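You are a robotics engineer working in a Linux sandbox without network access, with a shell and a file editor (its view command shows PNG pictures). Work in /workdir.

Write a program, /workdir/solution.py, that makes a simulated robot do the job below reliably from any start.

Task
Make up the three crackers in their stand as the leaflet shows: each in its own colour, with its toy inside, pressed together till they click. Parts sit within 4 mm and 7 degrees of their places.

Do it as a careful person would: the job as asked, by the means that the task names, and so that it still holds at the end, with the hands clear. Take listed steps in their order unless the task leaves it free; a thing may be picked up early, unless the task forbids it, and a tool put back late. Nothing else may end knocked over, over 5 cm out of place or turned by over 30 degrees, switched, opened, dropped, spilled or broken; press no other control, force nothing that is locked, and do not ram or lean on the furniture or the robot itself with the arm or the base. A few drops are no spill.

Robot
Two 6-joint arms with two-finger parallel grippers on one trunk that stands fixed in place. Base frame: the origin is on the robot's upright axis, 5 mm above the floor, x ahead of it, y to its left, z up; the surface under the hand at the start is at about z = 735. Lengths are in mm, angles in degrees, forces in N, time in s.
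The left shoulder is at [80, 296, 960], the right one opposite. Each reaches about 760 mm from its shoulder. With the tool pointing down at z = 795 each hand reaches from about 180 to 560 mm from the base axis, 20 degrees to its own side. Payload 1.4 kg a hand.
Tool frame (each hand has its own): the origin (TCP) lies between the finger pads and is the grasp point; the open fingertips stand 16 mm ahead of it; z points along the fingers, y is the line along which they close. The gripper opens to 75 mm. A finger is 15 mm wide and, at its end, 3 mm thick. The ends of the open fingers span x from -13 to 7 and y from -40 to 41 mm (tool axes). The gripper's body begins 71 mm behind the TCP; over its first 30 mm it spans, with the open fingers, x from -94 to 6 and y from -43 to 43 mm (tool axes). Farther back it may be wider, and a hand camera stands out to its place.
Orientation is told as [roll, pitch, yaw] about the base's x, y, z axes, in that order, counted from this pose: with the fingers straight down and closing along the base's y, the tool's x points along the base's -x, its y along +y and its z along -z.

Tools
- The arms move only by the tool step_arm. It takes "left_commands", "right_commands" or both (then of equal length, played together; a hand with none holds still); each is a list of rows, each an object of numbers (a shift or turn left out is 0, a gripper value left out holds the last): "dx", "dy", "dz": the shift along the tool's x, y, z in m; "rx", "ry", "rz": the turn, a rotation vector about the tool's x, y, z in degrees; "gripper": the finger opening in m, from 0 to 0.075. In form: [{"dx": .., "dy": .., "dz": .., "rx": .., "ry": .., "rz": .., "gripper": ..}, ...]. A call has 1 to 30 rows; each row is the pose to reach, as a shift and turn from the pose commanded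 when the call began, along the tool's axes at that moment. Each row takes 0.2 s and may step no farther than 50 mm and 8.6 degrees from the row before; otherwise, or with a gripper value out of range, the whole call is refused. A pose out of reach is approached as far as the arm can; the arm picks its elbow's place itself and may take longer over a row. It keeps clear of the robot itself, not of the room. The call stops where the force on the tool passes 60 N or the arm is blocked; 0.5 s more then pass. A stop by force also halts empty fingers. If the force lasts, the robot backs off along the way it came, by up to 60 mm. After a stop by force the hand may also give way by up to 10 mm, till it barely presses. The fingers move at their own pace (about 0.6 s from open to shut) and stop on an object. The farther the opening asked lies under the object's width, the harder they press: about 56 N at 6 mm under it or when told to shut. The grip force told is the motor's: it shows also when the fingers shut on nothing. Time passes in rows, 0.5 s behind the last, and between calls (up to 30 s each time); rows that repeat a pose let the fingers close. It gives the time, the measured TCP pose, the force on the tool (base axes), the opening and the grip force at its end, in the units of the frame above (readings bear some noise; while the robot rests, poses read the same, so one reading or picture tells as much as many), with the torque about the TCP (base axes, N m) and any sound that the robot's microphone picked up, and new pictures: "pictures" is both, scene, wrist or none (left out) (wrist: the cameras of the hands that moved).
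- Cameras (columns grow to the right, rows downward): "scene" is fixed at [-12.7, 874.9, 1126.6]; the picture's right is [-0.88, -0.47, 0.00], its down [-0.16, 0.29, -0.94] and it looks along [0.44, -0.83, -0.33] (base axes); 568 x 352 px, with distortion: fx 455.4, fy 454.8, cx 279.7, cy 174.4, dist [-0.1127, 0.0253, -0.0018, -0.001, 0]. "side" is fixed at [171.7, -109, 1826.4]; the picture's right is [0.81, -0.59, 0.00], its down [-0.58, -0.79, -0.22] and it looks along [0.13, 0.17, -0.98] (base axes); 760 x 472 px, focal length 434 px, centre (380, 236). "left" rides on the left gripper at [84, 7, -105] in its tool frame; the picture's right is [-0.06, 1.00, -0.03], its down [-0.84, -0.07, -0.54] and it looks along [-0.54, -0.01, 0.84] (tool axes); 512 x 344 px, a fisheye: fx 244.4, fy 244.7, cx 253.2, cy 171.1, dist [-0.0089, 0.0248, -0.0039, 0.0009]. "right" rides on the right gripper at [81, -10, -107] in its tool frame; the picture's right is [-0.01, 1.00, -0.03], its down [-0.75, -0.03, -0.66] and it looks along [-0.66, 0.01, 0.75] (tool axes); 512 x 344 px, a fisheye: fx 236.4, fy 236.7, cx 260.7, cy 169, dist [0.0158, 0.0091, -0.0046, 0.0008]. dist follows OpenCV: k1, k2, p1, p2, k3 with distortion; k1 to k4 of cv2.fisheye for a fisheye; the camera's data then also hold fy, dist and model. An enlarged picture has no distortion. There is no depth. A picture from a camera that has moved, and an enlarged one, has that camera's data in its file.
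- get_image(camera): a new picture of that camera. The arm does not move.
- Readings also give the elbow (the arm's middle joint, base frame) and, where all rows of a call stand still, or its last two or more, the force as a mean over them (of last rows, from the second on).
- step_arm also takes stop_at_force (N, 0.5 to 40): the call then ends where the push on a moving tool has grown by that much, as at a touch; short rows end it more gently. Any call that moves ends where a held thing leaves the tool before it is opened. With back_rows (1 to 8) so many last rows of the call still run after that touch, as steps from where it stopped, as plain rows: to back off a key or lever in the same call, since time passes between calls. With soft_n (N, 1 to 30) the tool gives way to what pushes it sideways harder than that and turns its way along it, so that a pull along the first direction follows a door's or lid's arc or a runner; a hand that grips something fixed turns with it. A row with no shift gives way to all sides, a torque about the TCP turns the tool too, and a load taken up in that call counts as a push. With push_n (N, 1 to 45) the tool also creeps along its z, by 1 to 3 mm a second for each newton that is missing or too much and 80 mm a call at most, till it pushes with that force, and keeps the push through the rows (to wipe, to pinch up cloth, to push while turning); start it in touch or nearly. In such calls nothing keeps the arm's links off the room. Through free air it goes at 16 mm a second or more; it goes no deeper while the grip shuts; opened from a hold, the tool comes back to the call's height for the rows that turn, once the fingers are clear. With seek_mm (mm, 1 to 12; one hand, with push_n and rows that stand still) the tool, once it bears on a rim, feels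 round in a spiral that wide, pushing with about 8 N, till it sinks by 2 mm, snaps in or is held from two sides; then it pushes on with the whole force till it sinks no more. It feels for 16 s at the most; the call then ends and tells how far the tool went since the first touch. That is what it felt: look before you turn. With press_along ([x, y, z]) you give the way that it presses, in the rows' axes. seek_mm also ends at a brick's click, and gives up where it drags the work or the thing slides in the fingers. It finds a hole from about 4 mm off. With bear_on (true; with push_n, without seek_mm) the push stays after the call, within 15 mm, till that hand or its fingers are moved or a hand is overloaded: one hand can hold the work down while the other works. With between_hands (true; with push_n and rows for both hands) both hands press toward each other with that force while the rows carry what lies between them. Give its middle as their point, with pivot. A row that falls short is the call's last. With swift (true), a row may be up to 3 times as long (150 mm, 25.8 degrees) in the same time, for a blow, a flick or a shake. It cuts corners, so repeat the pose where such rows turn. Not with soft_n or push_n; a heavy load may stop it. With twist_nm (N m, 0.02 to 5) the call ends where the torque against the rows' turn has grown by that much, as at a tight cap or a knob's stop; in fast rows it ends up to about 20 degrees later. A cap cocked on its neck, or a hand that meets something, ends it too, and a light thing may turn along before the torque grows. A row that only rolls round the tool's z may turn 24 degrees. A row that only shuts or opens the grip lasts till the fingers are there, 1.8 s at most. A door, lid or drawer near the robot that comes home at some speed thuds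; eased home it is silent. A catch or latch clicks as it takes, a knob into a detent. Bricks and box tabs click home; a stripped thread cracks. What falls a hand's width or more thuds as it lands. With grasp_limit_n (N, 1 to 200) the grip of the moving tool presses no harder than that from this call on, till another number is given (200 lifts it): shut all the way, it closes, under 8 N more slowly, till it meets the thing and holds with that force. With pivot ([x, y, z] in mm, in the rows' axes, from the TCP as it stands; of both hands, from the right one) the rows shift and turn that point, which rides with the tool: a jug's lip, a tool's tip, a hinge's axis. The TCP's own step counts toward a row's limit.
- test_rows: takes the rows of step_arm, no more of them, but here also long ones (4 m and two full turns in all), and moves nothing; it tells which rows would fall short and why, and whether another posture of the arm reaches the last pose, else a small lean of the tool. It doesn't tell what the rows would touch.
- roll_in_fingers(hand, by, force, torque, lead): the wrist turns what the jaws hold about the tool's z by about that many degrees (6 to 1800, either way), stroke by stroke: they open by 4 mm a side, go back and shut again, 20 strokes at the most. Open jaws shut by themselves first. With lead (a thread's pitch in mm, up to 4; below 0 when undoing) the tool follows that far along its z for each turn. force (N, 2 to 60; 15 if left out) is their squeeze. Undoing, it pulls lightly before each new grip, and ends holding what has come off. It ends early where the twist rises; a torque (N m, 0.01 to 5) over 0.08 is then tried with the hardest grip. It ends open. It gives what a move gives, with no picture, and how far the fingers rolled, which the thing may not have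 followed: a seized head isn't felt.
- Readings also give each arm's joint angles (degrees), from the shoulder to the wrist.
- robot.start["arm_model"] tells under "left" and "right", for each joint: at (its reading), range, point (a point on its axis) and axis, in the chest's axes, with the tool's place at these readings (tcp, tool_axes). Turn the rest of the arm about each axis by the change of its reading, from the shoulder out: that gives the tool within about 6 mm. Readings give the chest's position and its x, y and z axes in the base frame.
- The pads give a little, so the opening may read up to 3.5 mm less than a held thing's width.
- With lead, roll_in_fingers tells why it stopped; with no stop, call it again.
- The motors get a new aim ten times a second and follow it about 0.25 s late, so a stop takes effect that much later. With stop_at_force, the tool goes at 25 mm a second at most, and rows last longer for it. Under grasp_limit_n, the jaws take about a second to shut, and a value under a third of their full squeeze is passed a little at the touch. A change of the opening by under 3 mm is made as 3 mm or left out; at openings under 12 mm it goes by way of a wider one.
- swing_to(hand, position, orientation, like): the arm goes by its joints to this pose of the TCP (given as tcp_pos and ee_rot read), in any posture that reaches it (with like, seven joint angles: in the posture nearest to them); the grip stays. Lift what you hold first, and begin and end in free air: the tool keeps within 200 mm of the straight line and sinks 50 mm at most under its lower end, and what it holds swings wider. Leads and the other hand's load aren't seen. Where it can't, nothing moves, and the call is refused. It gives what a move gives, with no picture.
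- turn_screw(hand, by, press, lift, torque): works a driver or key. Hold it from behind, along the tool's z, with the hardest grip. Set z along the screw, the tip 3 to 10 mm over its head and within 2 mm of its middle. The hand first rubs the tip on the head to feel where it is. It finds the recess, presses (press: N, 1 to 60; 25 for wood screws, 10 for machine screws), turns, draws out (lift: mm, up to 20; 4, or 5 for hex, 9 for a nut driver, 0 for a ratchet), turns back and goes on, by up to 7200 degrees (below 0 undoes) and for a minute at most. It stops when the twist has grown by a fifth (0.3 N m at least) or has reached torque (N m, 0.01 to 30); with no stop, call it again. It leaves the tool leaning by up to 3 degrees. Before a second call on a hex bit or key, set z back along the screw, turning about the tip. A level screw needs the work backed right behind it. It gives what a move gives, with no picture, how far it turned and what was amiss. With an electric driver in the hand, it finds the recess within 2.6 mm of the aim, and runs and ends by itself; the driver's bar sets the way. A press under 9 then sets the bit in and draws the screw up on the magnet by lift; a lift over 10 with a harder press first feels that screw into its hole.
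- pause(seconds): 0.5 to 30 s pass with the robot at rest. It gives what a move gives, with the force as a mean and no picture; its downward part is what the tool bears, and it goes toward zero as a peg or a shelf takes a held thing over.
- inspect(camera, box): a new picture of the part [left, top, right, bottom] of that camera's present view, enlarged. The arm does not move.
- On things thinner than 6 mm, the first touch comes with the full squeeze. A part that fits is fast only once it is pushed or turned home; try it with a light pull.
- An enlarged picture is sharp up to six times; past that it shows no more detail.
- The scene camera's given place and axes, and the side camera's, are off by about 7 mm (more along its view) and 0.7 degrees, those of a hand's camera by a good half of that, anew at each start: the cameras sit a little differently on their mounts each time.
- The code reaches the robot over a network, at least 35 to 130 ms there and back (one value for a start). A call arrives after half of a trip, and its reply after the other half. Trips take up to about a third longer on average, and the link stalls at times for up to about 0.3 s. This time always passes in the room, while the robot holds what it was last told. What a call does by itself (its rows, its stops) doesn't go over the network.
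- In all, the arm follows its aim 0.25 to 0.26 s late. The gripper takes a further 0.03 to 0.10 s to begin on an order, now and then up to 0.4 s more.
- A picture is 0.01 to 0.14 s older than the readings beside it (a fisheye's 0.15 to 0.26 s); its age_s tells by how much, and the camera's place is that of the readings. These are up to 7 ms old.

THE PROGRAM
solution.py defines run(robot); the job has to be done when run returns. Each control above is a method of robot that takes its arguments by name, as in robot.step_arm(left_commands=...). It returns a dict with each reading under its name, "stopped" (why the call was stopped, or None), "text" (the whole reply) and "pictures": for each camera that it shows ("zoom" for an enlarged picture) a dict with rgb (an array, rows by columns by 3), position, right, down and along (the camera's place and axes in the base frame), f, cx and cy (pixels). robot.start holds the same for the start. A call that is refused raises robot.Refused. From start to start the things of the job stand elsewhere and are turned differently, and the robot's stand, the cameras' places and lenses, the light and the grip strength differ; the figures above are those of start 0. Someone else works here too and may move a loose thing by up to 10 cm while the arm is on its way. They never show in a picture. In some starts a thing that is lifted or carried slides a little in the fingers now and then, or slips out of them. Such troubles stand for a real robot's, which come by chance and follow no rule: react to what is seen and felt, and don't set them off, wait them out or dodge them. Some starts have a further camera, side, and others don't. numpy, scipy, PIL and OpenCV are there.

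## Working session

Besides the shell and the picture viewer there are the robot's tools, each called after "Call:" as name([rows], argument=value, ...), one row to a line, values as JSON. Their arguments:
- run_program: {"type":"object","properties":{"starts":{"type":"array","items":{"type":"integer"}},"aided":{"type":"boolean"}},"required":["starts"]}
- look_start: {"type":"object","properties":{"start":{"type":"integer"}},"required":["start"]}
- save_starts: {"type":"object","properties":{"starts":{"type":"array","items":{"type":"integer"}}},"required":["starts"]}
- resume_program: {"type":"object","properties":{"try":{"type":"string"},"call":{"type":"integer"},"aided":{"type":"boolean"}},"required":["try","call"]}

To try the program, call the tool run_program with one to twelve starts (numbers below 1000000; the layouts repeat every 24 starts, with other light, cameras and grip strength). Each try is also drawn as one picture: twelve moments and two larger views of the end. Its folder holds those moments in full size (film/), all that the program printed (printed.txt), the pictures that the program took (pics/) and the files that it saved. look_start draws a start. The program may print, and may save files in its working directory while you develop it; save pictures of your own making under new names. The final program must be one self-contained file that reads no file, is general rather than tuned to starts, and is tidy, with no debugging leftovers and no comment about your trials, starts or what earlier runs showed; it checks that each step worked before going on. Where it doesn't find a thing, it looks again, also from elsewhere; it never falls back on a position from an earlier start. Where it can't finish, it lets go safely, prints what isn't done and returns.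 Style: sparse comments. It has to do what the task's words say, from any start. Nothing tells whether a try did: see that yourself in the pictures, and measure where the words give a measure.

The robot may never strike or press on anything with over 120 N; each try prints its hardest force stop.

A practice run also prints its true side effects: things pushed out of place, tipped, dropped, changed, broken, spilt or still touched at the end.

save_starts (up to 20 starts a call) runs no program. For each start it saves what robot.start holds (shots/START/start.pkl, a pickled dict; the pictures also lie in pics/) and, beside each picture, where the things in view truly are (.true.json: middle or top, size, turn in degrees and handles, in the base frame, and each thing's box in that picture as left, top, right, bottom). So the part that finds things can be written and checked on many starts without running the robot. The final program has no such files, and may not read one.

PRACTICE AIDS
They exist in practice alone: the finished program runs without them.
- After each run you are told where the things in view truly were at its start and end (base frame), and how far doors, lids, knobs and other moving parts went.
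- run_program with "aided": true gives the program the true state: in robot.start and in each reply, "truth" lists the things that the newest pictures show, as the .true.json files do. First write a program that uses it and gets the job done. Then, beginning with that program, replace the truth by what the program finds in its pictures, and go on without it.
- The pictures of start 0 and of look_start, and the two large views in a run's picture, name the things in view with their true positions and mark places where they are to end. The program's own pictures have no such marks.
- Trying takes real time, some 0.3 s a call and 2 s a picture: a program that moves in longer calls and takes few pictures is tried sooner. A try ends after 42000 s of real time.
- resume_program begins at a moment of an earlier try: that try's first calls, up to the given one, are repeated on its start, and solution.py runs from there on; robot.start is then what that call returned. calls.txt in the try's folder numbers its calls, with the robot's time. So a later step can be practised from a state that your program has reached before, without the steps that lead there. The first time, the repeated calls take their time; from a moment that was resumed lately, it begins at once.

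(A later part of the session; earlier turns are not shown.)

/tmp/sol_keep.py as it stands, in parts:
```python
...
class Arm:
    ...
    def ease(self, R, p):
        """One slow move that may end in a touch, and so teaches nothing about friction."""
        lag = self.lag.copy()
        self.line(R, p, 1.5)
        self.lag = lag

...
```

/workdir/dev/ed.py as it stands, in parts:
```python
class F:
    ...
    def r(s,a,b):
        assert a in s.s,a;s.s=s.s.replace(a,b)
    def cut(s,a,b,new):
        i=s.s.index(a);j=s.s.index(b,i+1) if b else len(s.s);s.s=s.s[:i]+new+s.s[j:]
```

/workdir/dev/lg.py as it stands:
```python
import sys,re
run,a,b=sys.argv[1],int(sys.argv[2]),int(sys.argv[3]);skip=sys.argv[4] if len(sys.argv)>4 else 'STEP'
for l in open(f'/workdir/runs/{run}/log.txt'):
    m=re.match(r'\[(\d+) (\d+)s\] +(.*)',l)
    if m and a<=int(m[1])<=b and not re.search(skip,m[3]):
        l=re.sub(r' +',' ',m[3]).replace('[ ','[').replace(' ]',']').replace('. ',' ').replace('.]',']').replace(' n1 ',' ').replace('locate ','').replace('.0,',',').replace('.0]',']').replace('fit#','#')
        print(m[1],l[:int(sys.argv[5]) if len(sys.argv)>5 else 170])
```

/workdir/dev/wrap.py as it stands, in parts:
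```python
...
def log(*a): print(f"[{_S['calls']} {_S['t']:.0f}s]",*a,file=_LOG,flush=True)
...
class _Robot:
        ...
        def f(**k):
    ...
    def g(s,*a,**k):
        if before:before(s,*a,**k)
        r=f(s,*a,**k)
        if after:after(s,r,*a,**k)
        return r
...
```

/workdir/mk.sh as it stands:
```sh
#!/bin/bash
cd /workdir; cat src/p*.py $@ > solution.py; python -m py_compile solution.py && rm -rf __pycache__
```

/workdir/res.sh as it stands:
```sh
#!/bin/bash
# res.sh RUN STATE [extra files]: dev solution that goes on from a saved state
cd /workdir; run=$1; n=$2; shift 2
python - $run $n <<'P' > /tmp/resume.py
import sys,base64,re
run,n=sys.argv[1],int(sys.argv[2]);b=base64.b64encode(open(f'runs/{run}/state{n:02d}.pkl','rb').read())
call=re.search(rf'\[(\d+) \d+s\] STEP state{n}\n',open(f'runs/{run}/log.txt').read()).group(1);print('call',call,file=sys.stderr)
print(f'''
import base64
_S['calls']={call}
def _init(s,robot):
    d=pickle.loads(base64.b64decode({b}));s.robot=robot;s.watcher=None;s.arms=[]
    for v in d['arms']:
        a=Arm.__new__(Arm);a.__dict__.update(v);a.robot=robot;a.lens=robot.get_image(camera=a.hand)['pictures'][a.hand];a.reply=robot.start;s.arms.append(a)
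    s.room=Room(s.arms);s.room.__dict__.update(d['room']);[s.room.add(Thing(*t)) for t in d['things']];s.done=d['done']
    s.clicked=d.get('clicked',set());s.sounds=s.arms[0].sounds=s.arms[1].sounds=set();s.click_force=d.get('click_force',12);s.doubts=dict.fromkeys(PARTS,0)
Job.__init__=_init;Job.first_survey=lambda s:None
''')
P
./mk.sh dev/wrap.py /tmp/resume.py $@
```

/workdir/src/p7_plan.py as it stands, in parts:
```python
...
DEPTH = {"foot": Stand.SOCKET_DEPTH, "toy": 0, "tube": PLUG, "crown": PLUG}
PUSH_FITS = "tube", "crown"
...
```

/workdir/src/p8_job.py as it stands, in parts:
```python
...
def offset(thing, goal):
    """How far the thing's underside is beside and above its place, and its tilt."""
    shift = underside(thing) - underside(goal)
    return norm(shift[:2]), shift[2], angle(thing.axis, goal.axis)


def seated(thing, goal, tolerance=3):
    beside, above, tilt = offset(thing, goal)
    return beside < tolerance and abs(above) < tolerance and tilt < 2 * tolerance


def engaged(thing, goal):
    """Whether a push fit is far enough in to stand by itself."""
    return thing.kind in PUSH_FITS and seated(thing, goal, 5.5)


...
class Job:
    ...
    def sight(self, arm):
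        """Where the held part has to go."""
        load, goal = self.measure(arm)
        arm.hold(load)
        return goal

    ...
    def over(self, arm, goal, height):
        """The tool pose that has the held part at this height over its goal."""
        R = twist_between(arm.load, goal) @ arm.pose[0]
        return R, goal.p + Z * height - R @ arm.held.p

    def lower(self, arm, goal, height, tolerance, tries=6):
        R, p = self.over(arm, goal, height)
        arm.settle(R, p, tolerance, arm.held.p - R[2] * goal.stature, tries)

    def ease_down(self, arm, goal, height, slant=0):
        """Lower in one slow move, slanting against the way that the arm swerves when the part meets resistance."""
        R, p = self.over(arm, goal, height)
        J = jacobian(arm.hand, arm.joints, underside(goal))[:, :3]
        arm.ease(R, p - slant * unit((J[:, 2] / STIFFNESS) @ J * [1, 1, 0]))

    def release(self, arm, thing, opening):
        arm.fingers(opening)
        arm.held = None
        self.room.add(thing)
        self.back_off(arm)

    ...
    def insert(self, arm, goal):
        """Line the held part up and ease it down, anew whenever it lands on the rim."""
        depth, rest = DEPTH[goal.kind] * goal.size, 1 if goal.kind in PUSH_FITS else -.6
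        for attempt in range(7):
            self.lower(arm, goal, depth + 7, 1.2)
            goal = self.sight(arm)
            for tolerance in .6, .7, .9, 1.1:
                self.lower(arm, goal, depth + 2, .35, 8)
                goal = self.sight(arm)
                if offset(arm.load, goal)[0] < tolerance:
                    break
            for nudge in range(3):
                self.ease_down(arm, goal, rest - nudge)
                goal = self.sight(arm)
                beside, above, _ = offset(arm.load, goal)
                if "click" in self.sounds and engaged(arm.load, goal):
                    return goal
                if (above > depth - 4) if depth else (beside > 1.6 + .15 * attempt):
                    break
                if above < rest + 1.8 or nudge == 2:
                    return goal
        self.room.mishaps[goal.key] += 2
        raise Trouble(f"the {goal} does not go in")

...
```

```bash
cd /workdir && cat src/p1_geom.py && cat dev/st.py
```

```text
"""Make up three crackers in their stand: feet, toys, tubes, crowns. Millimetres, degrees, newtons."""
import contextlib
import copy
import functools
import itertools
import re

import cv2
import numpy as np
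from scipy import ndimage, sparse
from scipy.linalg import block_diag
from scipy.sparse.csgraph import connected_components, dijkstra
from scipy.spatial import cKDTree
from scipy.spatial.transform import Rotation

X, Y, Z = np.eye(3)
COLOURS = ("red", "green", "blue")
TOYS = {"red": "die", "green": "bell", "blue": "toadstool"}
STAND = ("stand", "")
PARTS = list(itertools.product(("foot", "toy", "tube", "crown"), COLOURS))


# ---------------------------------------------------------------- geometry

def norm(v):
    return np.sqrt(np.einsum("...i,...i", v, v))


def unit(v):
    v = np.asarray(v, float)
    return v / np.maximum(norm(v), 1e-9)[..., None]


def turn(vector):
    vector = np.array(vector, float)
    return Rotation.from_rotvec(vector.reshape(-1, 3), degrees=True).as_matrix().reshape(vector.shape + (3,))


def spin(axis, angle):
    return turn(np.asarray(angle, float)[..., None] * axis)


def turn_of(R):
    return Rotation.from_matrix(R).as_rotvec(degrees=True)


def apply(R, v):
    return np.einsum("...ij,...j->...i", R, v)


def inverse(R):
    return np.swapaxes(R, -1, -2)


def angle(a, b):
    return np.degrees(np.arccos(np.clip(np.sum(unit(a) * unit(b), -1), -1, 1)))


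def align(a, b):
    """The shortest turn that takes direction a to b."""
    axis = np.cross(a, b)
    return spin(unit(axis if norm(axis) > 1e-9 else np.cross(a, [.6, .8, 0])), angle(a, b))


def ring(degrees):
    a = np.radians(degrees)
    return np.stack([np.cos(a), np.sin(a), np.zeros_like(a)], -1)


def heading(v):
    return np.degrees(np.arctan2(v[..., 1], v[..., 0]))


def lattice(*axes):
    return np.stack(np.meshgrid(*axes, indexing="ij"), -1).reshape(-1, len(axes)).astype(float)


# ---------------------------------------------------------------- arm kinematics

SIDE = {"left": -1, "right": 1}
DOWN = np.diag([-1., 1, -1])
TOOL = np.array([44, 0, 166.3])
LOWEST = np.array([-148, -88, 2, -88, -88, -118.])
HIGHEST = np.array([148, 118, 175, 88, 88, 118.])


def shoulder(hand):
    return np.array([60, -300 * SIDE[hand], 960.])


def chain(hand, q):
    """Tool axes, tool point, and a point on and the axis of each joint."""
    q = np.asarray(q, float)
    swing = spin(Z, q[..., 0])
    pitch = np.cumsum(q[..., 1:4] - [0, 90, 90], -1)
    upper, fore, palm = (swing @ spin(Y, pitch[..., i]) for i in range(3))
    root = shoulder(hand) + swing @ [20, 0, 0]
    elbow = root + upper @ [0, 0, 264]
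    wrist = elbow + fore @ [245, 0, 60]
    knuckle = wrist + palm @ [0, 0, -74]
    bent = palm @ DOWN @ spin(X, q[..., 4])
    R = bent @ spin(Z, q[..., 5])
    across = swing[..., 1]
    return (R, knuckle + R @ TOOL,
            np.stack([root * 0 + shoulder(hand), root, elbow, wrist, knuckle, knuckle], -2),
            np.stack([swing[..., 2], across, across, across, bent[..., 0], R[..., 2]], -2))


def joints_for(hand, R, p):
    """Joint angles for tool poses; NaN where the arm is too short."""
    v = p - R @ TOOL - shoulder(hand)
    M = inverse(spin(Z, heading(v))) @ R
    pitch = np.arctan2(M[..., 0, 2], M[..., 2, 2]) % (2 * np.pi)
    out = norm(v[..., :2]) - 20 - 74 * np.sin(pitch)
    up = v[..., 2] - 74 * np.cos(pitch)
    fore = np.hypot(245, 60)
    cosine = (out ** 2 + up ** 2 - 264 ** 2 - fore ** 2) / (2 * 264 * fore)
    bend = np.arccos(np.where(abs(cosine) < 1, cosine, np.nan))
    lift = np.arctan2(out, up) - np.arctan2(fore * np.sin(bend), 264 + fore * cosine)
    elbow = bend + np.arctan2(60, 245)
    return np.degrees(np.stack([np.radians(heading(v)), lift, elbow, pitch - lift - elbow,
                                -np.arcsin(np.clip(M[..., 1, 2], -1, 1)),
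                                np.arctan2(M[..., 1, 0], M[..., 1, 1])], -1))


# ---------------------------------------------------------------- shapes, at nominal size

class Shape:
    """A solid about its middle, z up as assembled: distance(), paint() and the curves() that can show as edges."""
    DEPTHS = np.r_[-88:-4:1.5, -4:4:.33, 4:60:2].astype(np.float32)
    BEARINGS = unit(lattice(*[np.linspace(-1, 1, 6)] * 3))

    def aspects(self):
        """Surface points, their paints, and how squarely each is seen from each of the bearings."""
        points, normals = self.skin(100)
        paints = self.paint(points)
        paths = (points + normals)[:, None] + self.BEARINGS[:, None, None] * np.arange(2, 70, 3)[:, None]
        squareness = np.maximum(self.BEARINGS @ normals.T - .15, 0) * (self.distance(paths).min(2) > 0)
        keep = ~np.isin(paints, (SHADED, CARD))
        return points[keep], paints[keep], squareness[:, keep]

    def outline(self, eye):
        """Visible edge points, the direction across each edge, and the paint behind and ahead of it."""
        points, tangents = self.curves(eye)
        rays = unit(points - eye)
        before = points[:, None] + rays[:, None] * self.DEPTHS[self.DEPTHS < -.5, None]
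        seen = self.distance(before).min(1) > -.12
        points, rays, across = points[seen], rays[seen], unit(np.cross(rays, tangents))[seen]
        paints = []
        for step in (-.5, .5):
            path = (points + step * across)[:, None] + rays[:, None] * self.DEPTHS[:, None]
            inside = self.distance(path) < 0
            paints.append(np.where(inside.any(1), self.paint(path[np.arange(len(path)), inside.argmax(1)]), AIR))
        keep = paints[0] != paints[1]
        return points[keep], across[keep], paints[0][keep], paints[1][keep]


class Turned(Shape):
    """Rows of (radius, height, paint up to the next row), counter-clockwise round the section."""
    CELL = .2

    def __init__(self, rows):
        self.profile = np.array([row[:2] for row in rows], float)
        self.paints = np.array([row[2] for row in rows[:-1]])
        self.radius, self.height = self.profile.max(0)
        self.profile[:, 1] -= self.height / 2
        self.reach = np.hypot(self.radius, self.height / 2)
        self.corner = np.array([0, -self.height / 2 - 6])
        axes = np.arange(0, self.radius + 6, self.CELL), np.arange(self.corner[1], -self.corner[1], self.CELL)
        cells, size = lattice(*axes), [len(a) for a in axes]
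        start, step = self.profile[:-1], np.diff(self.profile, axis=0)
        offset = cells[:, None] - start
        gaps = norm(offset - np.clip((offset * step).sum(2) / norm(step) ** 2, 0, 1)[..., None] * step)
        share = (offset[..., 1] + 1e-6) / np.where(step[:, 1], step[:, 1], 1e-12)
        inside = ((share >= 0) & (share < 1) & (offset[..., 0] < share * step[:, 0])).sum(1) % 2
        self.field = (gaps.min(1) * (1 - 2 * inside)).reshape(size).astype(np.float32)
        self.nearest = self.paints[gaps.argmin(1)].reshape(size)
        self.normals = unit(step[:, ::-1] * [1, -1])

    def extent(self, way):
        return (self.profile @ [norm(way[:2]), way[2]]).max()

    def cells(self, points):
        wanted = np.stack([norm(points[..., :2]), points[..., 2] - self.corner[1]], -1) / self.CELL
        cells = np.clip(wanted, 0, np.array(self.field.shape) - 1)
        return np.moveaxis(cells, -1, 0), norm(wanted - cells) * self.CELL

    def distance(self, points):
        cells, beyond = self.cells(points)
        return ndimage.map_coordinates(self.field, cells, order=1) + beyond

    def paint(self, points):
        return self.nearest[tuple(np.round(self.cells(points)[0]).astype(int))]

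    def curves(self, eye):
        points, tangents = [], []
        for r, z in self.profile:
            out = ring(np.linspace(0, 360, int(r * 60 / self.radius), endpoint=False))
            points.append(out * r + Z * z)
            tangents.append(np.cross(Z, out))
        for a, b, (nr, nz) in zip(self.profile, self.profile[1:], self.normals):
            cosine = (nr * a[0] + nz * (a[1] - eye[2])) / (nr * norm(eye[:2]) + 1e-9)
            count = int(norm(b - a) * 12 / self.radius) + 1
            section = a + (b - a) * (np.arange(count)[:, None] + .5) / count
            for sign in (-1, 1) if abs(cosine) < 1 else ():
                basis = np.array([ring(heading(eye) + sign * np.degrees(np.arccos(cosine))), Z])
                points.append(section @ basis)
                tangents.append(np.tile(unit((b - a) @ basis), (count, 1)))
        return np.vstack(points), np.vstack(tangents)

    def skin(self, count):
        """Evenly spread surface points and their normals."""
        share = (np.arange(20)[:, None] + .5) / 20
        section = (self.profile[:-1, None] * (1 - share) + self.profile[1:, None] * share).reshape(-1, 2)
        area = np.cumsum(2 * np.pi * section[:, 0] * np.repeat(norm(np.diff(self.profile, axis=0)), 20) / 20)
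        pick = np.searchsorted(area, (np.arange(count) + .5) / count * area[-1])
        out, normals = ring(np.arange(count) * 137.508), self.normals[pick // 20]
        return out * section[pick, :1] + Z * section[pick, 1:], out * normals[:, :1] + Z * normals[:, 1:]


def box_distance(points, half):
    d = abs(points) - half
    return norm(np.maximum(d, 0)) + np.minimum(d.max(-1), 0)


class Block(Shape):
    """A box with rounded edges."""

    def __init__(self, size, rounding, colour):
        self.half, self.rounding, self.colour = np.array(size) / 2, rounding, colour
        self.radius, self.height, self.reach = self.half[1], size[2], norm(self.half)

    def extent(self, way):
        return (self.half - self.rounding) @ abs(way) + self.rounding

    def distance(self, points):
        return box_distance(points, self.half - self.rounding) - self.rounding

    def paint(self, points):
        return np.full(len(points), self.colour)

    def curves(self, eye):
        core, points, tangents = self.half - self.rounding, [], []
        for k, signs in itertools.product(range(3), lattice([0], [-1, 1], [-1, 1])):
            axis, signs = np.eye(3)[k], np.roll(signs, k)
            count = int(8 + core[k] / 4)
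            to_eye = (eye - core * signs) * (1 - axis)
            for side in (-1, 1):
                normal = unit(side * np.cross(axis, to_eye) + self.rounding * unit(to_eye))
                if (normal * signs >= 0).all():
                    points.append(core * signs + normal * self.rounding + np.linspace(-core * axis, core * axis, count))
                    tangents.append(np.tile(axis, (count, 1)))
        return np.vstack(points), np.vstack(tangents)

    def skin(self, count):
        areas = 4 * self.half.prod() / self.half
        points, normals = [], []
        for k, sign in itertools.product(range(3), (-1, 1)):
            n = int(count * areas[k] / areas.sum() / 2) + 1
            i = np.arange(n) + .5
            points.append(np.roll(np.c_[np.full(n, sign), i / n * 1.9 - .95, i * .618 % 1 * 1.9 - .95], k, 1) * self.half)
            normals.append(np.tile(np.eye(3)[k] * sign, (n, 1)))
        return np.vstack(points), np.vstack(normals)


class Die(Block):
    PIP = 2

    def __init__(self):
        super().__init__((20.8,) * 3, 2, IVORY)
        four = lattice([-1, 1], [-1, 1]).tolist()
        faces = ((Z, X, Y, four + [(0, 0)]), (-Z, X, Y, [(-1, -1), (1, 1)]), (X, Y, Z, four + [(-1, 0), (1, 0)]),
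                 (-X, Y, Z, [(0, 0)]), (Y, X, Z, four), (-Y, X, Z, [(-1, 1), (0, 0), (1, -1)]))
        pips = [(out * self.half + 5.05 * (i * a + j * b), a, b, out) for out, a, b, spots in faces for i, j in spots]
        self.pips, self.pip_axes = np.array(pips)[:, 0], np.array(pips)[:, 1:]

    def paint(self, points):
        return np.where(norm(points[:, None] - self.pips).min(1) < self.PIP, DARK, IVORY)

    def curves(self, eye):
        (points, tangents), facing = super().curves(eye), (self.pip_axes[:, 2] * unit(eye - self.pips)).sum(1) > .3
        out, along = (ring(np.arange(0, 360, 60) + quarter) @ self.pip_axes[facing] for quarter in (0, 90))
        return np.vstack([points, *(self.pips[facing, None] + self.PIP * out)]), np.vstack([tangents, *along])

    def skin(self, count):
        points, normals = super().skin(count)
        return np.vstack([points, self.pips]), np.vstack([normals, self.pip_axes[:, 2]])


class Stand(Block):
    PITCH, SOCKET_Y, SOCKET_RADIUS, SOCKET_DEPTH = 88, 6, 23.7, 12
    LABEL_Y, LABEL = -32, np.array([20, 6.5])

    def __init__(self):
        super().__init__((260, 84, 20), 0, WOOD)

    def local(self, points):
        slot = np.clip(np.round(points[..., 0] / self.PITCH), -1, 1)
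        return slot.astype(int), points - slot[..., None] * self.PITCH * X

    def distance(self, points):
        local = self.local(points)[1]
        socket = np.minimum(self.SOCKET_RADIUS - norm(local[..., :2] - [0, self.SOCKET_Y]),
                            local[..., 2] - self.half[2] + self.SOCKET_DEPTH)
        return np.maximum(super().distance(points), socket)

    def paint(self, points):
        slot, local = self.local(points)
        label = (abs(local[:, :2] - [0, self.LABEL_Y]) < self.LABEL).all(1)
        return np.where(points[:, 2] < self.half[2] - .4, SHADED, np.where(label, GREEN + slot, WOOD))

    def curves(self, eye):
        slots, out = np.array([-1, 0, 1]) * self.PITCH, ring(np.arange(0, 360, 7.5))
        points = [out * self.SOCKET_RADIUS + [x, self.SOCKET_Y, 0] for x in slots]
        tangents = [np.cross(Z, out)] * 3
        for middle, half, trim in [(0 * X, self.half[:2], 2)] + [([x, self.LABEL_Y, 0], self.LABEL, 1) for x in slots]:
            corners = np.c_[np.array([[-1, -1], [1, -1], [1, 1], [-1, 1], [-1, -1]]) * half, np.zeros(5)] + middle
            for a, b in zip(corners, corners[1:]):
                points.append(np.linspace(a, b, int(norm(b - a) / 2 / trim))[trim:-trim])
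                tangents.append(np.tile(unit(b - a), (len(points[-1]), 1)))
        return np.vstack(points) + Z * self.half, np.vstack(tangents)

    def skin(self, count):
        labels = lattice([-self.PITCH, 0, self.PITCH], [self.LABEL_Y], [0])[:, None] + lattice([-12, 0, 12], [-3, 3], [0])
        top = lattice(np.linspace(-.97, .97, count // 8), np.linspace(-.92, .92, 4), [0]) * self.half
        points = np.vstack([top, *labels]) + Z * self.half
        return points, np.tile(Z, (len(points), 1))


RED, GREEN, BLUE, GOLD, WOOD, SHADED, BRASS, ORANGE, CARD, IVORY, DARK, AIR = range(12)
BOLD = RED, GREEN, BLUE, BRASS, ORANGE


@functools.cache
def shape_of(kind, colour):
    if kind == "stand":
        return Stand()
    c = COLOURS.index(colour)
    if kind == "foot":
        return Turned([(0, 0, c), (21.1, 0, c), (22.5, 1.2, c), (22.5, 19.6, c), (10.5, 37, SHADED), (11.7, 39.1, SHADED),
                       (10.4, 41.3, c), (22.4, 51.1, c), (22.4, 56.2, c), (20.2, 56.2, WOOD), (20.2, 63, WOOD),
                       (18.7, 66, WOOD), (0, 66)])
    if kind == "crown":
        return Turned([(0, 0, WOOD), (18.7, 0, WOOD), (20.2, 3, WOOD), (20.2, 9.8, c), (22.4, 9.8, c), (22.4, 14.9, c),
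                       (10.4, 24.7, SHADED), (11.7, 26.9, SHADED), (10.5, 29, c), (22.5, 46.4, GOLD), (22.5, 64.6, c),
                       (21.1, 66, GOLD), (0, 66)])
    if kind == "tube":
        return Turned([(20.4, 0, CARD), (22.5, 0, c), (22.5, 70.8, GOLD), (22.5, 85, CARD), (20.4, 85, SHADED), (20.4, 0)])
    if TOYS[colour] == "die":
        return Die()
    if TOYS[colour] == "bell":
        return Turned([(0, 0, BRASS), (12.4, 0, BRASS), (11.6, 1.7, BRASS), (9.7, 6.7, BRASS), (9, 15.7, BRASS),
                       (6.3, 20.3, BRASS), (2.4, 21.8, BRASS), (3.5, 25.8, BRASS), (0, 28)])
    return Turned([(0, 0, IVORY), (9, 0, IVORY), (9.5, 3.6, IVORY), (7.1, 13.4, ORANGE), (12.5, 14, ORANGE),
                   (12.5, 17.7, ORANGE), (9.1, 23.9, ORANGE), (0, 27.5)])


class Thing:
    """A shape, its size against the nominal one, and its pose."""

    def __init__(self, kind, colour="", size=1., R=None, p=None):
        self.kind, self.colour, self.shape, self.size, self.R, self.p = kind, colour, shape_of(kind, colour), size, R, p
        self.key, self.support, self.merit = (kind, colour), 0., 0.

    def __str__(self):
        return TOYS[self.colour] if self.kind == "toy" else f"{self.colour} {self.kind}".strip()

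    def at(self, R, p):
        return Thing(self.kind, self.colour, self.size, R, np.array(p, float))

    @property
    def axis(self):
        return self.R[:, 2]

    @property
    def radius(self):
        return self.shape.radius * self.size

    @property
    def height(self):
        return self.shape.height * self.size

    @property
    def reach(self):
        return self.shape.reach * self.size

    @property
    def surface(self):
        return self.world(self.shape.aspects[0])

    @property
    def stature(self):
        """The height of the middle above the lowest point."""
        return self.shape.extent(-self.R[2]) * self.size

    @property
    def lying(self):
        """The tilt at which it rests on its side."""
        return {"toadstool": 76, "bell": 100}.get(str(self), 90)

    def world(self, points):
        return self.p + np.asarray(points) @ self.R.T * self.size

    def local(self, points):
        return (points - self.p) @ self.R / self.size

    def distance(self, points):
        return self.shape.distance(self.local(points)) * self.size

    def bulk(self, points):
        """The distance to the thing, taking a tube as solid."""
        if self.kind != "tube":
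            return self.distance(points)
        local = self.local(points) * self.size
        return box_distance(np.stack([norm(local[..., :2]), local[..., 2]], -1), np.array([self.radius, self.height / 2]))
import sys,glob,re,numpy as np
R=[]
for f in sorted(g for a in sys.argv[1:] for g in glob.glob(f'/workdir/runs/{a}*/log.txt')):
    last=None;pend=None
    for l in open(f):
        if m:=re.search(r'== GRASP \w+ (\w+) (left|right)',l):kind,hand=m.groups()
        elif '== GRASP' in l:kind='toy'
        elif m:=re.search(r' sight \[(.*?)\] \[(.*?)\] TRUE.*base \[(.*?)\].* lean (\d+)',l):
            o,v,b=(np.array(x.replace(',',' ').split(),float) for x in m.groups()[:3]);d=b[:2]-[60,300 if hand=='left' else -300];d/=np.hypot(*d)
            if pend is not None:R.append((kind=='tube',*pend,o[1]>5));pend=None
            last=(v[:2]@d,v[0]*d[1]-v[1]*d[0],int(m[4]),o[1])
        elif ' ease 1.0' in l and kind in('tube','crown') and last and last[3]>8:pend=last[:3]
R=np.array(R,float)
for k in 1,0:
    r=R[R[:,0]==k];print('tube' if k else 'crown',len(r),r[:,4].sum())
    for a,b in zip([-9,-.6,-.3,0,.3,.6],[-.6,-.3,0,.3,.6,9]):s=(r[:,1]>=a)&(r[:,1]<b);print(f'  along {a}..{b}: {int(r[s,4].sum())}/{s.sum()}',end='')
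    print()
    for a,b in zip([0,25,45,55,65],[25,45,55,65,200]):s=(r[:,3]>=a)&(r[:,3]<b);print(f'  lean {a}..{b}: {int(r[s,4].sum())}/{s.sum()}',end='')
    print()
```

```bash
cd /workdir/dev && python lg.py 022_start70 385 505 'fit#' 200
```

```text
390 sight [5 57.4 0.6] [-1.2 4.3 57.4] TRUE [-1 5 56.7] tilt 1 base [394, 60, 782] 0 lean 60 watch [315 24 94]
397 sight [0.4 46.7 0.3] [-0.5 -0.3 46.7] TRUE [0 0 45.7] tilt 0 base [394, 60, 782] 0 lean 60 watch [315 24 94]
405 sight [1.1 16.8 0.1] [1 0.5 16.8] TRUE [2 0 16.7] tilt 0 base [394, 60, 782] 0 lean 60 watch [315 24 94]
409 sight [0.3 12 0] [0.2 0.3 12] TRUE [1 0 11.7] tilt 0 base [394, 60, 782] 0 lean 60 watch [315 24 94]
410 ease 1.0 [3.3 7.2 0.8] slant 0 out 3.3 F [-0.4 0.6 2.7]
413 sight [0.5 7 0.9] [-0.4 -0.1 7] TRUE [0 0 6.7] tilt 1 base [397, 59, 782] 0 lean 61 watch [317 24 93]
414 ease 1.0 [1 6.7 1.5] slant 4 out 0.8 F [-0.3 1 3.2]
417 sight [0.5 7 1.5] [-0.9 0 7] TRUE [0 0 6.7] tilt 2 base [397, 58, 782] 0 lean 61 watch [317 24 93]
417 EXP 0 -0.0 | 3.3 0.4 above 7.0 | 0.8 0.4 above 7.0
421 sight [0.2 14.5 0.2] [-0.4 0.1 14.5] TRUE [-1 1 13.7] tilt 0 base [397, 58, 782] 0 lean 61 watch [317 24 94]
429 sight [0.4 12.1 0.3] [0.2 0 12.1] TRUE [0 1 11.7] tilt 0 base [397, 58, 782] 0 lean 60 watch [317 24 94]
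430 ease 1.0 [2.5 6.9 1.3] slant 2.5 out 1.8 F [-0.3 -0.6 1.4]
433 sight [0.5 7 1.3] [-0.7 0.1 7] TRUE [-1 0 6.7] tilt 1 base [398, 57, 782] 1 lean 61 watch [317 24 94]
434 ease 1.0 [0.2 6.4 1.3] slant 4 out -0.0 F [-0.9 -0.3 2]
437 sight [0.4 6.7 1.3] [-0.8 0.1 6.7] TRUE [-1 0 5.7] tilt 2 base [398, 57, 782] 0 lean 61 watch [317 24 94]
437 EXP 2.5 0.3 | 1.8 0.3 above 7.0 | -0.0 0.2 above 6.7
438 TOY red [0 2 0.5]
442 sight [0.7 8 0.4] [-0.5 -0.6 8] TRUE [0 0 5.7] tilt 0 base [397, 58, 791] 1 lean 60 watch [314 23 95]
446 TOY red [2 -1 0]
450 sight [1.3 19.7 0.1] [0.3 1.3 19.7] TRUE [0 2 18.7] tilt 0 base [398, 57, 782] 0 lean 61 watch [317 24 95]
458 sight [0.3 11.6 0.1] [-0.1 -0.2 11.6] TRUE [0 0 10.7] tilt 0 base [398, 57, 782] 0 lean 61 watch [318 24 94]
459 ease 1.0 [1.8 2.2 0.5] slant 4 out -1.6 F [0.8 -0.4 1.4]
462 sight [0.2 2.5 0.5] [-0.6 0.2 2.5] TRUE [-1 0 1.7] tilt 1 base [397, 58, 782] 0 lean 61 watch [316 24 94]
462 EXP 4 -0.1 | -1.6 -0.2 above 2.5
467 sight [0.8 16.5 0] [0 0.8 16.5] TRUE [0 1 15.7] tilt 0 base [397, 57, 782] 0 lean 60 watch [316 24 94]
478 sight [1.2 12.3 0.2] [0.9 -0.6 12.3] TRUE [1 -1 11.7] tilt 0 base [397, 58, 782] 0 lean 60 watch [316 24 95]
489 sight [2.4 11.2 0.5] [-2.1 -0.1 11.2] TRUE [-2 0 10.7] tilt 0 base [397, 58, 782] 0 lean 60 watch [316 24 94]
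499 sight [0.6 11.8 0.2] [0.1 0.6 11.8] TRUE [0 0 10.7] tilt 0 base [397, 58, 782] 0 lean 61 watch [316 24 95]
500 ease 1.0 [0.7 1.6 0.2] slant 0 out -0.3 F [1.3 0.5 1.5]
503 sight [0.2 1.6 0.2] [-0.1 0 1.6] TRUE [0 0 1.7] tilt 0 base [397, 58, 782] 0 lean 60 watch [317 24 95]
503 EXP 0 -0.2 | -0.3 -0.1 above 1.6
504 TOY red [2 -4 0]
```

```bash
cd /workdir && cat > dev/x8.py <<'E'

def _ins(self,arm,goal):
    depth=DEPTH[goal.kind]*goal.size
    for slant in [0]*6:
        self.lower(arm, goal, depth + 7, 1.2);goal = self.sight(arm)
        for tolerance in .6, .7, .9, 1.1:
            self.lower(arm, goal, depth + 2, .35, 8);goal = self.sight(arm)
            if offset(arm.load, goal)[0] < tolerance:break
        self.ease_down(arm,goal,1,0);goal=self.sight(arm);o=offset(arm.load,goal)
        log('EXP',o)
        if o[1]<depth-2:return goal
_old=Job.insert
Job.insert=lambda s,a,g:(_ins if g.kind in PUSH_FITS else _old)(s,a,g)
def engaged(thing, goal):
    b,a,t=offset(thing,goal)
    return thing.kind in PUSH_FITS and b<5.5 and -5.5<a<8.5 and t<11
E
./res.sh 020_start70 8 dev/x8.py
```

```text
call 372
```

Call:
resume_program(try="020_start70", call=372, aided=true)

```text
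start 70: the program ran to its end; ended at 1542 s after 611 calls; force stops 0; side effects: none; picture: runs/023_start70/film.png
truly, at the start (base frame, mm): cracker stand middle [409.0, -26.0, 751.0], turned -77.0 degrees; red cracker foot middle [271.0, 7.0, 774.0], turned 94.0 degrees; wooden die middle [401.0, -198.0, 752.0], turned -36.0 degrees; green cracker foot middle [508.0, -96.0, 774.0], turned -26.0 degrees; little brass bell middle [449.0, -220.0, 755.0], turned -79.0 degrees; blue cracker foot middle [370.0, 319.0, 774.0], turned -92.0 degrees; toy toadstool middle [360.0, -274.0, 755.0], turned -167.0 degrees; red cracker tube middle [326.0, 209.0, 763.0], turned -28.0 degrees; red cracker crown middle [287.0, -315.0, 764.0], turned -102.0 degrees; green cracker tube middle [492.0, 142.0, 763.0], turned -127.0 degrees; green cracker crown middle [380.0, -341.0, 764.0], turned -63.0 degrees; blue cracker tube middle [229.0, 324.0, 763.0], turned -163.0 degrees; blue cracker crown middle [452.0, -403.0, 764.0], turned -138.0 degrees; cracker board middle [371.0, -41.0, 737.0], turned -89.0 degrees; brass candle cup middle [521.0, -554.0, 757.0], turned -89.0 degrees; cracker leaflet middle [664.0, 58.0, 866.0], turned -89.0 degrees
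truly, at the end (base frame, mm): cracker stand middle [410.0, -27.0, 751.0], turned -77.0 degrees; red cracker foot middle [395.0, 60.0, 782.0], turned 117.0 degrees; wooden die middle [396.0, 60.0, 825.0], turned -77.0 degrees; green cracker foot middle [416.0, -25.0, 782.0], turned -12.0 degrees; little brass bell middle [416.0, -25.0, 829.0], turned 135.0 degrees; blue cracker foot middle [436.0, -110.0, 782.0], turned -79.0 degrees; red cracker tube middle [395.0, 60.0, 847.0], turned 14.0 degrees; red cracker crown middle [395.0, 60.0, 913.0], turned -125.0 degrees; green cracker tube middle [416.0, -25.0, 847.0], turned 115.0 degrees; green cracker crown middle [416.0, -25.0, 913.0], turned 145.0 degrees; blue cracker tube middle [436.0, -110.0, 847.0], turned 84.0 degrees; blue cracker crown middle [436.0, -110.0, 913.0], turned -96.0 degrees; brass candle cup middle [521.0, -554.0, 757.0], turned -89.0 degrees
All three crackers are made up.
```

```bash
cd /workdir/dev && python lg.py 023_start70 405 760 'fit#|STEP|TEXT' 170 | grep -v "sight \[[0-9.]* [2-9][0-9]" | grep -v "sight \[[0-9.]* 1[4-9]" | head -120
```

```text
411 sight [0.9 10.8 0.2] [0.4 0.8 10.8] TRUE [1 1 9.7] tilt 0 base [394, 60, 782] 0 lean 60 watch [315 24 94]
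418 sight [0.6 11.8 0.3] [-0.1 -0.5 11.8] TRUE [0 0 10.7] tilt 0 base [394, 60, 782] 0 lean 61 watch [315 24 94]
419 ease 1.0 [3.2 7 0.8] slant 0 out 3.2 F [-0.7 0.9 3.2]
422 sight [2 6.7 0.9] [0.9 -1 6.6] TRUE [1 0 5.7] tilt 1 base [396, 58, 783] 2 lean 61 watch [315 24 94]
422 EXP (np.float64(2.0248667824527393), np.float64(6.6513370508845355), np.float64(0.914741338691436))
427 final [0.3 1.1 0.1]
427 CHECK red tube False clicked False TRUE [0 0 1.7] tilt 0 base [395, 60, 782] 0
429 == TAMP red tube
446 touched [0.1 -0 -0.1]
446 tamping left lean 15 [-34.9 28.4 84.6 52.6 0.6 -2.5]
447 press 3 [0.5 -0.4 -0.3] tilt 0.2 F [-1 1.3 4.3] gap 39.1
448 press 6 [0.7 -0.1 -0.3] tilt 0.2 F [-0.7 0.1 7.7] gap 39.1
449 press 9 [0.9 -0.8 -0.3] tilt 0.3 F [0 -0.3 11.6] gap 39.1
450 press 12 [0.9 -0.4 -0.3] tilt 0.3 F [-0.7 -0.1 13.3] gap 39.1
451 SOUND heard: snap
451 press 15 [0.2 0 -1.1] tilt 0.1 F [-0.3 -0.9 14.8] gap 39.1
452 press 18 [0.5 0.1 -1.2] tilt 0.1 F [0 0.7 18.4] gap 39.1
453 press 21 [0.1 0 -1.9] tilt 0.1 F [0.3 0.2 22.6] gap 39.1
454 press 15 [0.3 -0 -1.3] tilt 0.1 F [-1.7 0.7 16.5] gap 39.1
455 press 8 [0.2 0.2 -1] tilt 0.2 F [0 -0.1 8.9] gap 39.1
456 press 3 [0.5 -0.2 -1.4] tilt 0.1 F [-0.5 1.4 6.2] gap 39.1
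457 press 0 [0.3 -0.3 -1.1] tilt 0.1 F [0.2 -0.3 4.1] gap 39.1
463 final [0.1 -0.1 0.1]
463 CHECK red tube True clicked True TRUE [0 0 -0.3] tilt 0 base [395, 60, 782] 0
465 == GRASP green tube left cost 11.9 final True lean 31 open 63
472 grasped True gap 42.6 of 44.7 [-1.9 0.5 0.8]
502 sight [0.2 10.4 0.2] [-0.1 -0.1 10.4] TRUE [-1 0 10.7] tilt 0 base [416, -26, 782] 0 lean 60 watch [351 38 65]
503 ease 1.0 [0.3 6.1 0.3] slant 0 out -0.2 F [-1.3 1.7 1.7]
506 sight [0.5 7 0.1] [0.5 0.1 7] TRUE [0 -1 6.7] tilt 0 base [415, -25, 782] 0 lean 60 watch [351 38 65]
506 EXP (np.float64(0.5283150705300887), np.float64(7.048331644484165), np.float64(0.12016351243773578))
511 final [0.2 1 0]
511 CHECK green tube False clicked False TRUE [0 0 1.7] tilt 0 base [416, -25, 782] 0
514 == TAMP green tube
539 touched [1 0.4 -0.1]
539 tamping right lean 15 [38.1 36.9 71 55.9 0.3 -1.3]
540 press 3 [-0.1 0.3 -0.3] tilt 0.2 F [1 0.3 5.6] gap 39.1
541 press 6 [0.2 0.3 -0.2] tilt 0.3 F [1.3 0.8 7.9] gap 39.1
542 press 9 [0.1 -0.1 -0.5] tilt 0.2 F [0.9 1.5 10.6] gap 39.1
543 press 12 [-0.6 -0.5 -0.6] tilt 0.1 F [-1.3 -1.2 10.2] gap 39.1
544 SOUND heard: snap
544 press 15 [-0.3 -0.1 -1.6] tilt 0.2 F [0.8 0.2 14.9] gap 39.1
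545 press 18 [-0.6 -0.3 -1.7] tilt 0.2 F [-0.2 -1.2 15.7] gap 39.1
546 press 21 [-0 0 -1.8] tilt 0.1 F [0.2 1.2 20.9] gap 39.1
547 press 15 [-0.4 -0.3 -1.8] tilt 0.2 F [-2.1 -1 14.4] gap 39.1
548 press 8 [-0.5 -0.3 -1.6] tilt 0.3 F [-1.8 -0.6 9.5] gap 39.1
549 press 3 [-0.1 -0.4 -1.6] tilt 0.2 F [-0.9 0.2 4.8] gap 39.1
550 press 0 [0.1 -0.4 -1.2] tilt 0.1 F [-1.2 -0.6 1.8] gap 39.1
556 final [0.4 -0.1 0.2]
556 CHECK green tube True clicked True TRUE [0 0 -0.3] tilt 0 base [416, -25, 782] 0
558 == GRASP blue tube left cost 17.3 final False lean 20 open 63
567 grasped True gap 43.5 of 44.7 [0.8 0 -0.5]
570 SET DOWN [300 220 764.5] state6
577 ease -1.5 [0.8 -1 0.2] slant 0 out -0.6 F [-0.2 0.3 1]
580 == GRASP blue tube left cost 5.3 final True lean 30 open 63
586 grasped True gap 43.2 of 44.7 [-0.4 -0.2 0.7]
618 sight [0.7 10.7 0.1] [0.1 0.6 10.7] TRUE [0 1 9.7] tilt 0 base [435, -110, 782] 0 lean 60 watch [267 20 98]
629 sight [1.5 12.3 0.3] [0.6 -1.1 12.3] TRUE [1 -1 11.7] tilt 0 base [435, -110, 782] 0 lean 60 watch [267 20 98]
633 sight [0.4 10.9 0.1] [-0.3 0.3 10.9] TRUE [0 0 9.7] tilt 0 base [435, -110, 782] 0 lean 59 watch [267 20 98]
634 ease 1.0 [0.1 1.4 0.1] slant 0 out 0.0 F [0.2 0.9 1]
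637 sight [0.2 1.8 0] [0.1 -0.2 1.8] TRUE [0 0 1.7] tilt 0 base [435, -110, 782] 0 lean 59 watch [267 21 98]
637 EXP (np.float64(0.20663155815701162), np.float64(1.8490032790558644), np.float64(0.015426150011943581))
642 final [0 1 0.1]
642 CHECK blue tube False clicked False TRUE [0 0 1.7] tilt 0 base [435, -110, 782] 0
644 == TAMP blue tube
662 touched [0.8 -0.3 -0]
662 tamping right lean 10 [27.5 35.1 74 60 0.6 -1.6]
663 press 3 [0.5 -0.1 -0.4] tilt 0.2 F [1.7 1.2 4.3] gap 38.9
664 press 6 [0.1 -0.5 -0.6] tilt 0.1 F [-0.5 0.7 7.8] gap 38.9
665 press 9 [-0.2 -0.3 -0.8] tilt 0.1 F [-0.7 0.1 9.5] gap 38.9
666 press 12 [-0 -0.5 -0.7] tilt 0.2 F [0.1 0.9 10.3] gap 38.9
667 SOUND heard: snap
667 press 15 [-0.6 -0.6 -2] tilt 0.1 F [-1.6 -0.6 13.9] gap 38.9
668 press 18 [-0.2 -0.4 -2] tilt 0.1 F [-0.4 -1.5 16.5] gap 38.9
669 press 21 [0.5 -0.1 -2.1] tilt 0.1 F [-2.1 -1.5 18.3] gap 38.9
670 press 15 [0.1 -0.3 -1.8] tilt 0.2 F [0.6 -0.2 15.5] gap 38.9
671 press 8 [-0.2 -0.3 -1.8] tilt 0.2 F [-0.1 -0.2 9.4] gap 38.9
672 press 3 [-0.3 -0.4 -1.2] tilt 0.2 F [1.5 0.9 4.2] gap 38.9
673 press 0 [-0.5 -0.3 -1.2] tilt 0.2 F [0.6 0.1 1.8] gap 38.9
679 final [1 0.1 0.1]
679 CHECK blue tube True clicked True TRUE [0 0 -0.3] tilt 0 base [435, -110, 782] 0
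681 == GRASP blue crown right cost 8.4 final True lean 11 open 63
688 grasped True gap 43.5 of 44.7 [0.1 0.2 1]
719 sight [2.5 12.5 0.4] [-2.3 -0.3 12.5] TRUE [-2 0 12.7] tilt 1 base [435, -110, 847] 0 lean 80 watch [297 16 76]
729 sight [0.3 11.9 0.1] [-0.2 -0.2 11.9] TRUE [0 0 11.7] tilt 0 base [435, -110, 847] 0 lean 80 watch [297 16 76]
730 ease 1.0 [1.6 8.5 1.8] slant 0 out -0.7 F [-1.3 0.4 2.7]
733 sight [2.1 9.4 1.7] [-1.9 -0.7 9.3] TRUE [-1 0 8.7] tilt 2 base [436, -110, 847] 0 lean 82 watch [298 16 76]
733 EXP (np.float64(2.1491661471674464), np.float64(9.363173523313776), np.float64(1.7357546257864593))
747 sight [0.4 11.7 0.2] [-0.6 -0.1 11.7] TRUE [-1 0 11.7] tilt 0 base [436, -110, 847] 0 lean 80 watch [298 16 76]
748 ease 1.0 [0.3 2.1 0.1] slant 0 out -0.3 F [-0.3 -0.4 -0.1]
751 sight [0.3 2.2 0] [-0.3 -0.1 2.2] TRUE [-1 0 2.7] tilt 0 base [436, -110, 847] 0 lean 80 watch [298 16 75]
751 EXP (np.float64(0.32874397487735313), np.float64(2.248485185111008), np.float64(0.018743466670115505))
756 final [0.4 1.1 0.1]
756 CHECK blue crown False clicked False TRUE [-1 0 1.7] tilt 0 base [436, -110, 847] 0
758 == TAMP blue crown
```

```bash
cd /workdir/dev && cat > /tmp/e.py <<'E'
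from ed import *
with F(8) as f:
    f.r('''    return thing.kind in PUSH_FITS and seated(thing, goal, 5.5)
''','''    beside, above, tilt = offset(thing, goal)
    return thing.kind in PUSH_FITS and beside < 5.5 and -5.5 < above < DEPTH[thing.kind] * thing.size - 2 and tilt < 11
''')
    f.cut('''    def ease_down(self, arm, goal, height, slant=0):''','''    def release(''','''    def ease_down(self, arm, goal, height):
        arm.ease(*self.over(arm, goal, height))

''')
    f.r('''1 if goal.kind in PUSH_FITS else -.6''','''3 if goal.kind in PUSH_FITS else -.6''')
    f.r('''if "click" in self.sounds and engaged(arm.load, goal):''','''if engaged(arm.load, goal):''')
E
PYTHONPATH=. python /tmp/e.py; grep -n -A6 "def ease_down" ../src/p8_job.py; cat ed.py; python lg.py 020_start57 235 420 'fit#|sight|press |TEXT' 220 | head -90
```

```text
315:    def ease_down(self, arm, goal, height):
316-        arm.ease(*self.over(arm, goal, height))
317-
318-    def release(self, arm, thing, opening):
319-        arm.fingers(opening)
320-        arm.held = None
321-        self.room.add(thing)
class F:
    def __init__(s,n):
        import glob;s.f=glob.glob(f'/workdir/src/p{n}_*.py')[0] if isinstance(n,int) else '/workdir/'+n;s.s=open(s.f).read()
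    def __enter__(s):return s
    def __exit__(s,e,*a):
        if not e:open(s.f,'w').write(s.s)
    def r(s,a,b):
        assert a in s.s,a;s.s=s.s.replace(a,b)
    def cut(s,a,b,new):
        i=s.s.index(a);j=s.s.index(b,i+1) if b else len(s.s);s.s=s.s[:i]+new+s.s[j:]
235 lower 2.0 [0.2 2.1 0.1] F [-2.1 -1.9 0.1]
239 ease -0.6 [1.1 0.2 0.4] F [-1.6 -2.5 -0.3]
247 final [1.1 0.2 0.7]
247 CHECK bell True clicked False TRUE [1 0 -0.4] tilt 0 base [448, 65, 794] 0
248 TOY green [1 0 0]
249 STEP state6
249 == GRASP die left cost 12.4 final True lean 11 open 29
250 RESYNC left [0.4 2.1 -3.1 1.9 0.3 0.3] [-52.2 63.8 40.3 64 5.8 45.7] ['travel', 'grasp', 'step', 'work']
262 RESYNC left [-0.4 3.4 0.6 -1.7 0.7 0.1] [-52.6 70 36.5 60.4 5.3 45.2] ['line', 'settle', 'grasp', 'step']
264 RESYNC left [-0.1 3.3 0.6 -1.7 0.7 0] [-52.6 70.1 36.5 60.4 5.3 45.2] ['line', 'settle', 'grasp', 'step']
267 PRINT Looking again: the fingers missed the die grasp < step < work
325 SEARCH state7
332 THINGS stand [446 68 762] t0 m0.00 | red tube [437 353 774] t90 m0.75 | green tube [464 236 773] t90 m0.59 | red crown [362 -181 774] t91 m0.48 | blue tube [325 156 773] t89 m0.57 | green crown [574 -161 775] t91 m0.30 |
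332 STEP state8
332 == GRASP toadstool right cost 23.5 final False lean 47 open 38
344 grasped True gap 19.2 of 26.8 [2.9 -0.7 -0.3]
347 SET DOWN [450 -260 764.7] state9
352 lower 30.0 [0.8 29.4 0.2] F [-0.6 0.6 0.6]
353 lower 5.0 [1.2 6 0.1] F [-0.1 0.3 0.2]
354 ease -1.5 [1 -3.4 0.1] F [-1.9 1.1 0.9]
357 STEP state10
357 == GRASP toadstool right cost 13.5 final True lean 26 open 45
367 grasped True gap 25.9 of 26.8 [-0.7 -0.3 0.5]
377 lower 25.0 [0.7 25.9 0.1] F [1.2 -0.6 -0.1]
378 lower 7.0 [0.4 4.9 0.1] F [0.1 -0.4 1]
386 lower 2.0 [0.4 2.2 0.2] F [2.8 -0.1 -0.4]
397 lower 2.0 [0.8 2.4 0.5] F [2.2 0.1 -0.4]
401 lower 2.0 [0.3 2.2 0.1] F [-1.2 -0.8 0.8]
405 ease -0.6 [0.6 2.2 0.2] F [-0.2 -0.6 1.5]
409 ease -1.6 [0.7 2.3 0.5] F [-1 0.1 1.1]
413 ease -2.6 [0.4 2.2 0.4] F [-1.3 -0.1 2.1]
420 final [5.6 0.1 0.2]
420 CHECK toadstool False clicked False TRUE [0 6 -0.1] tilt 0 base [463, -28, 794] 0
```

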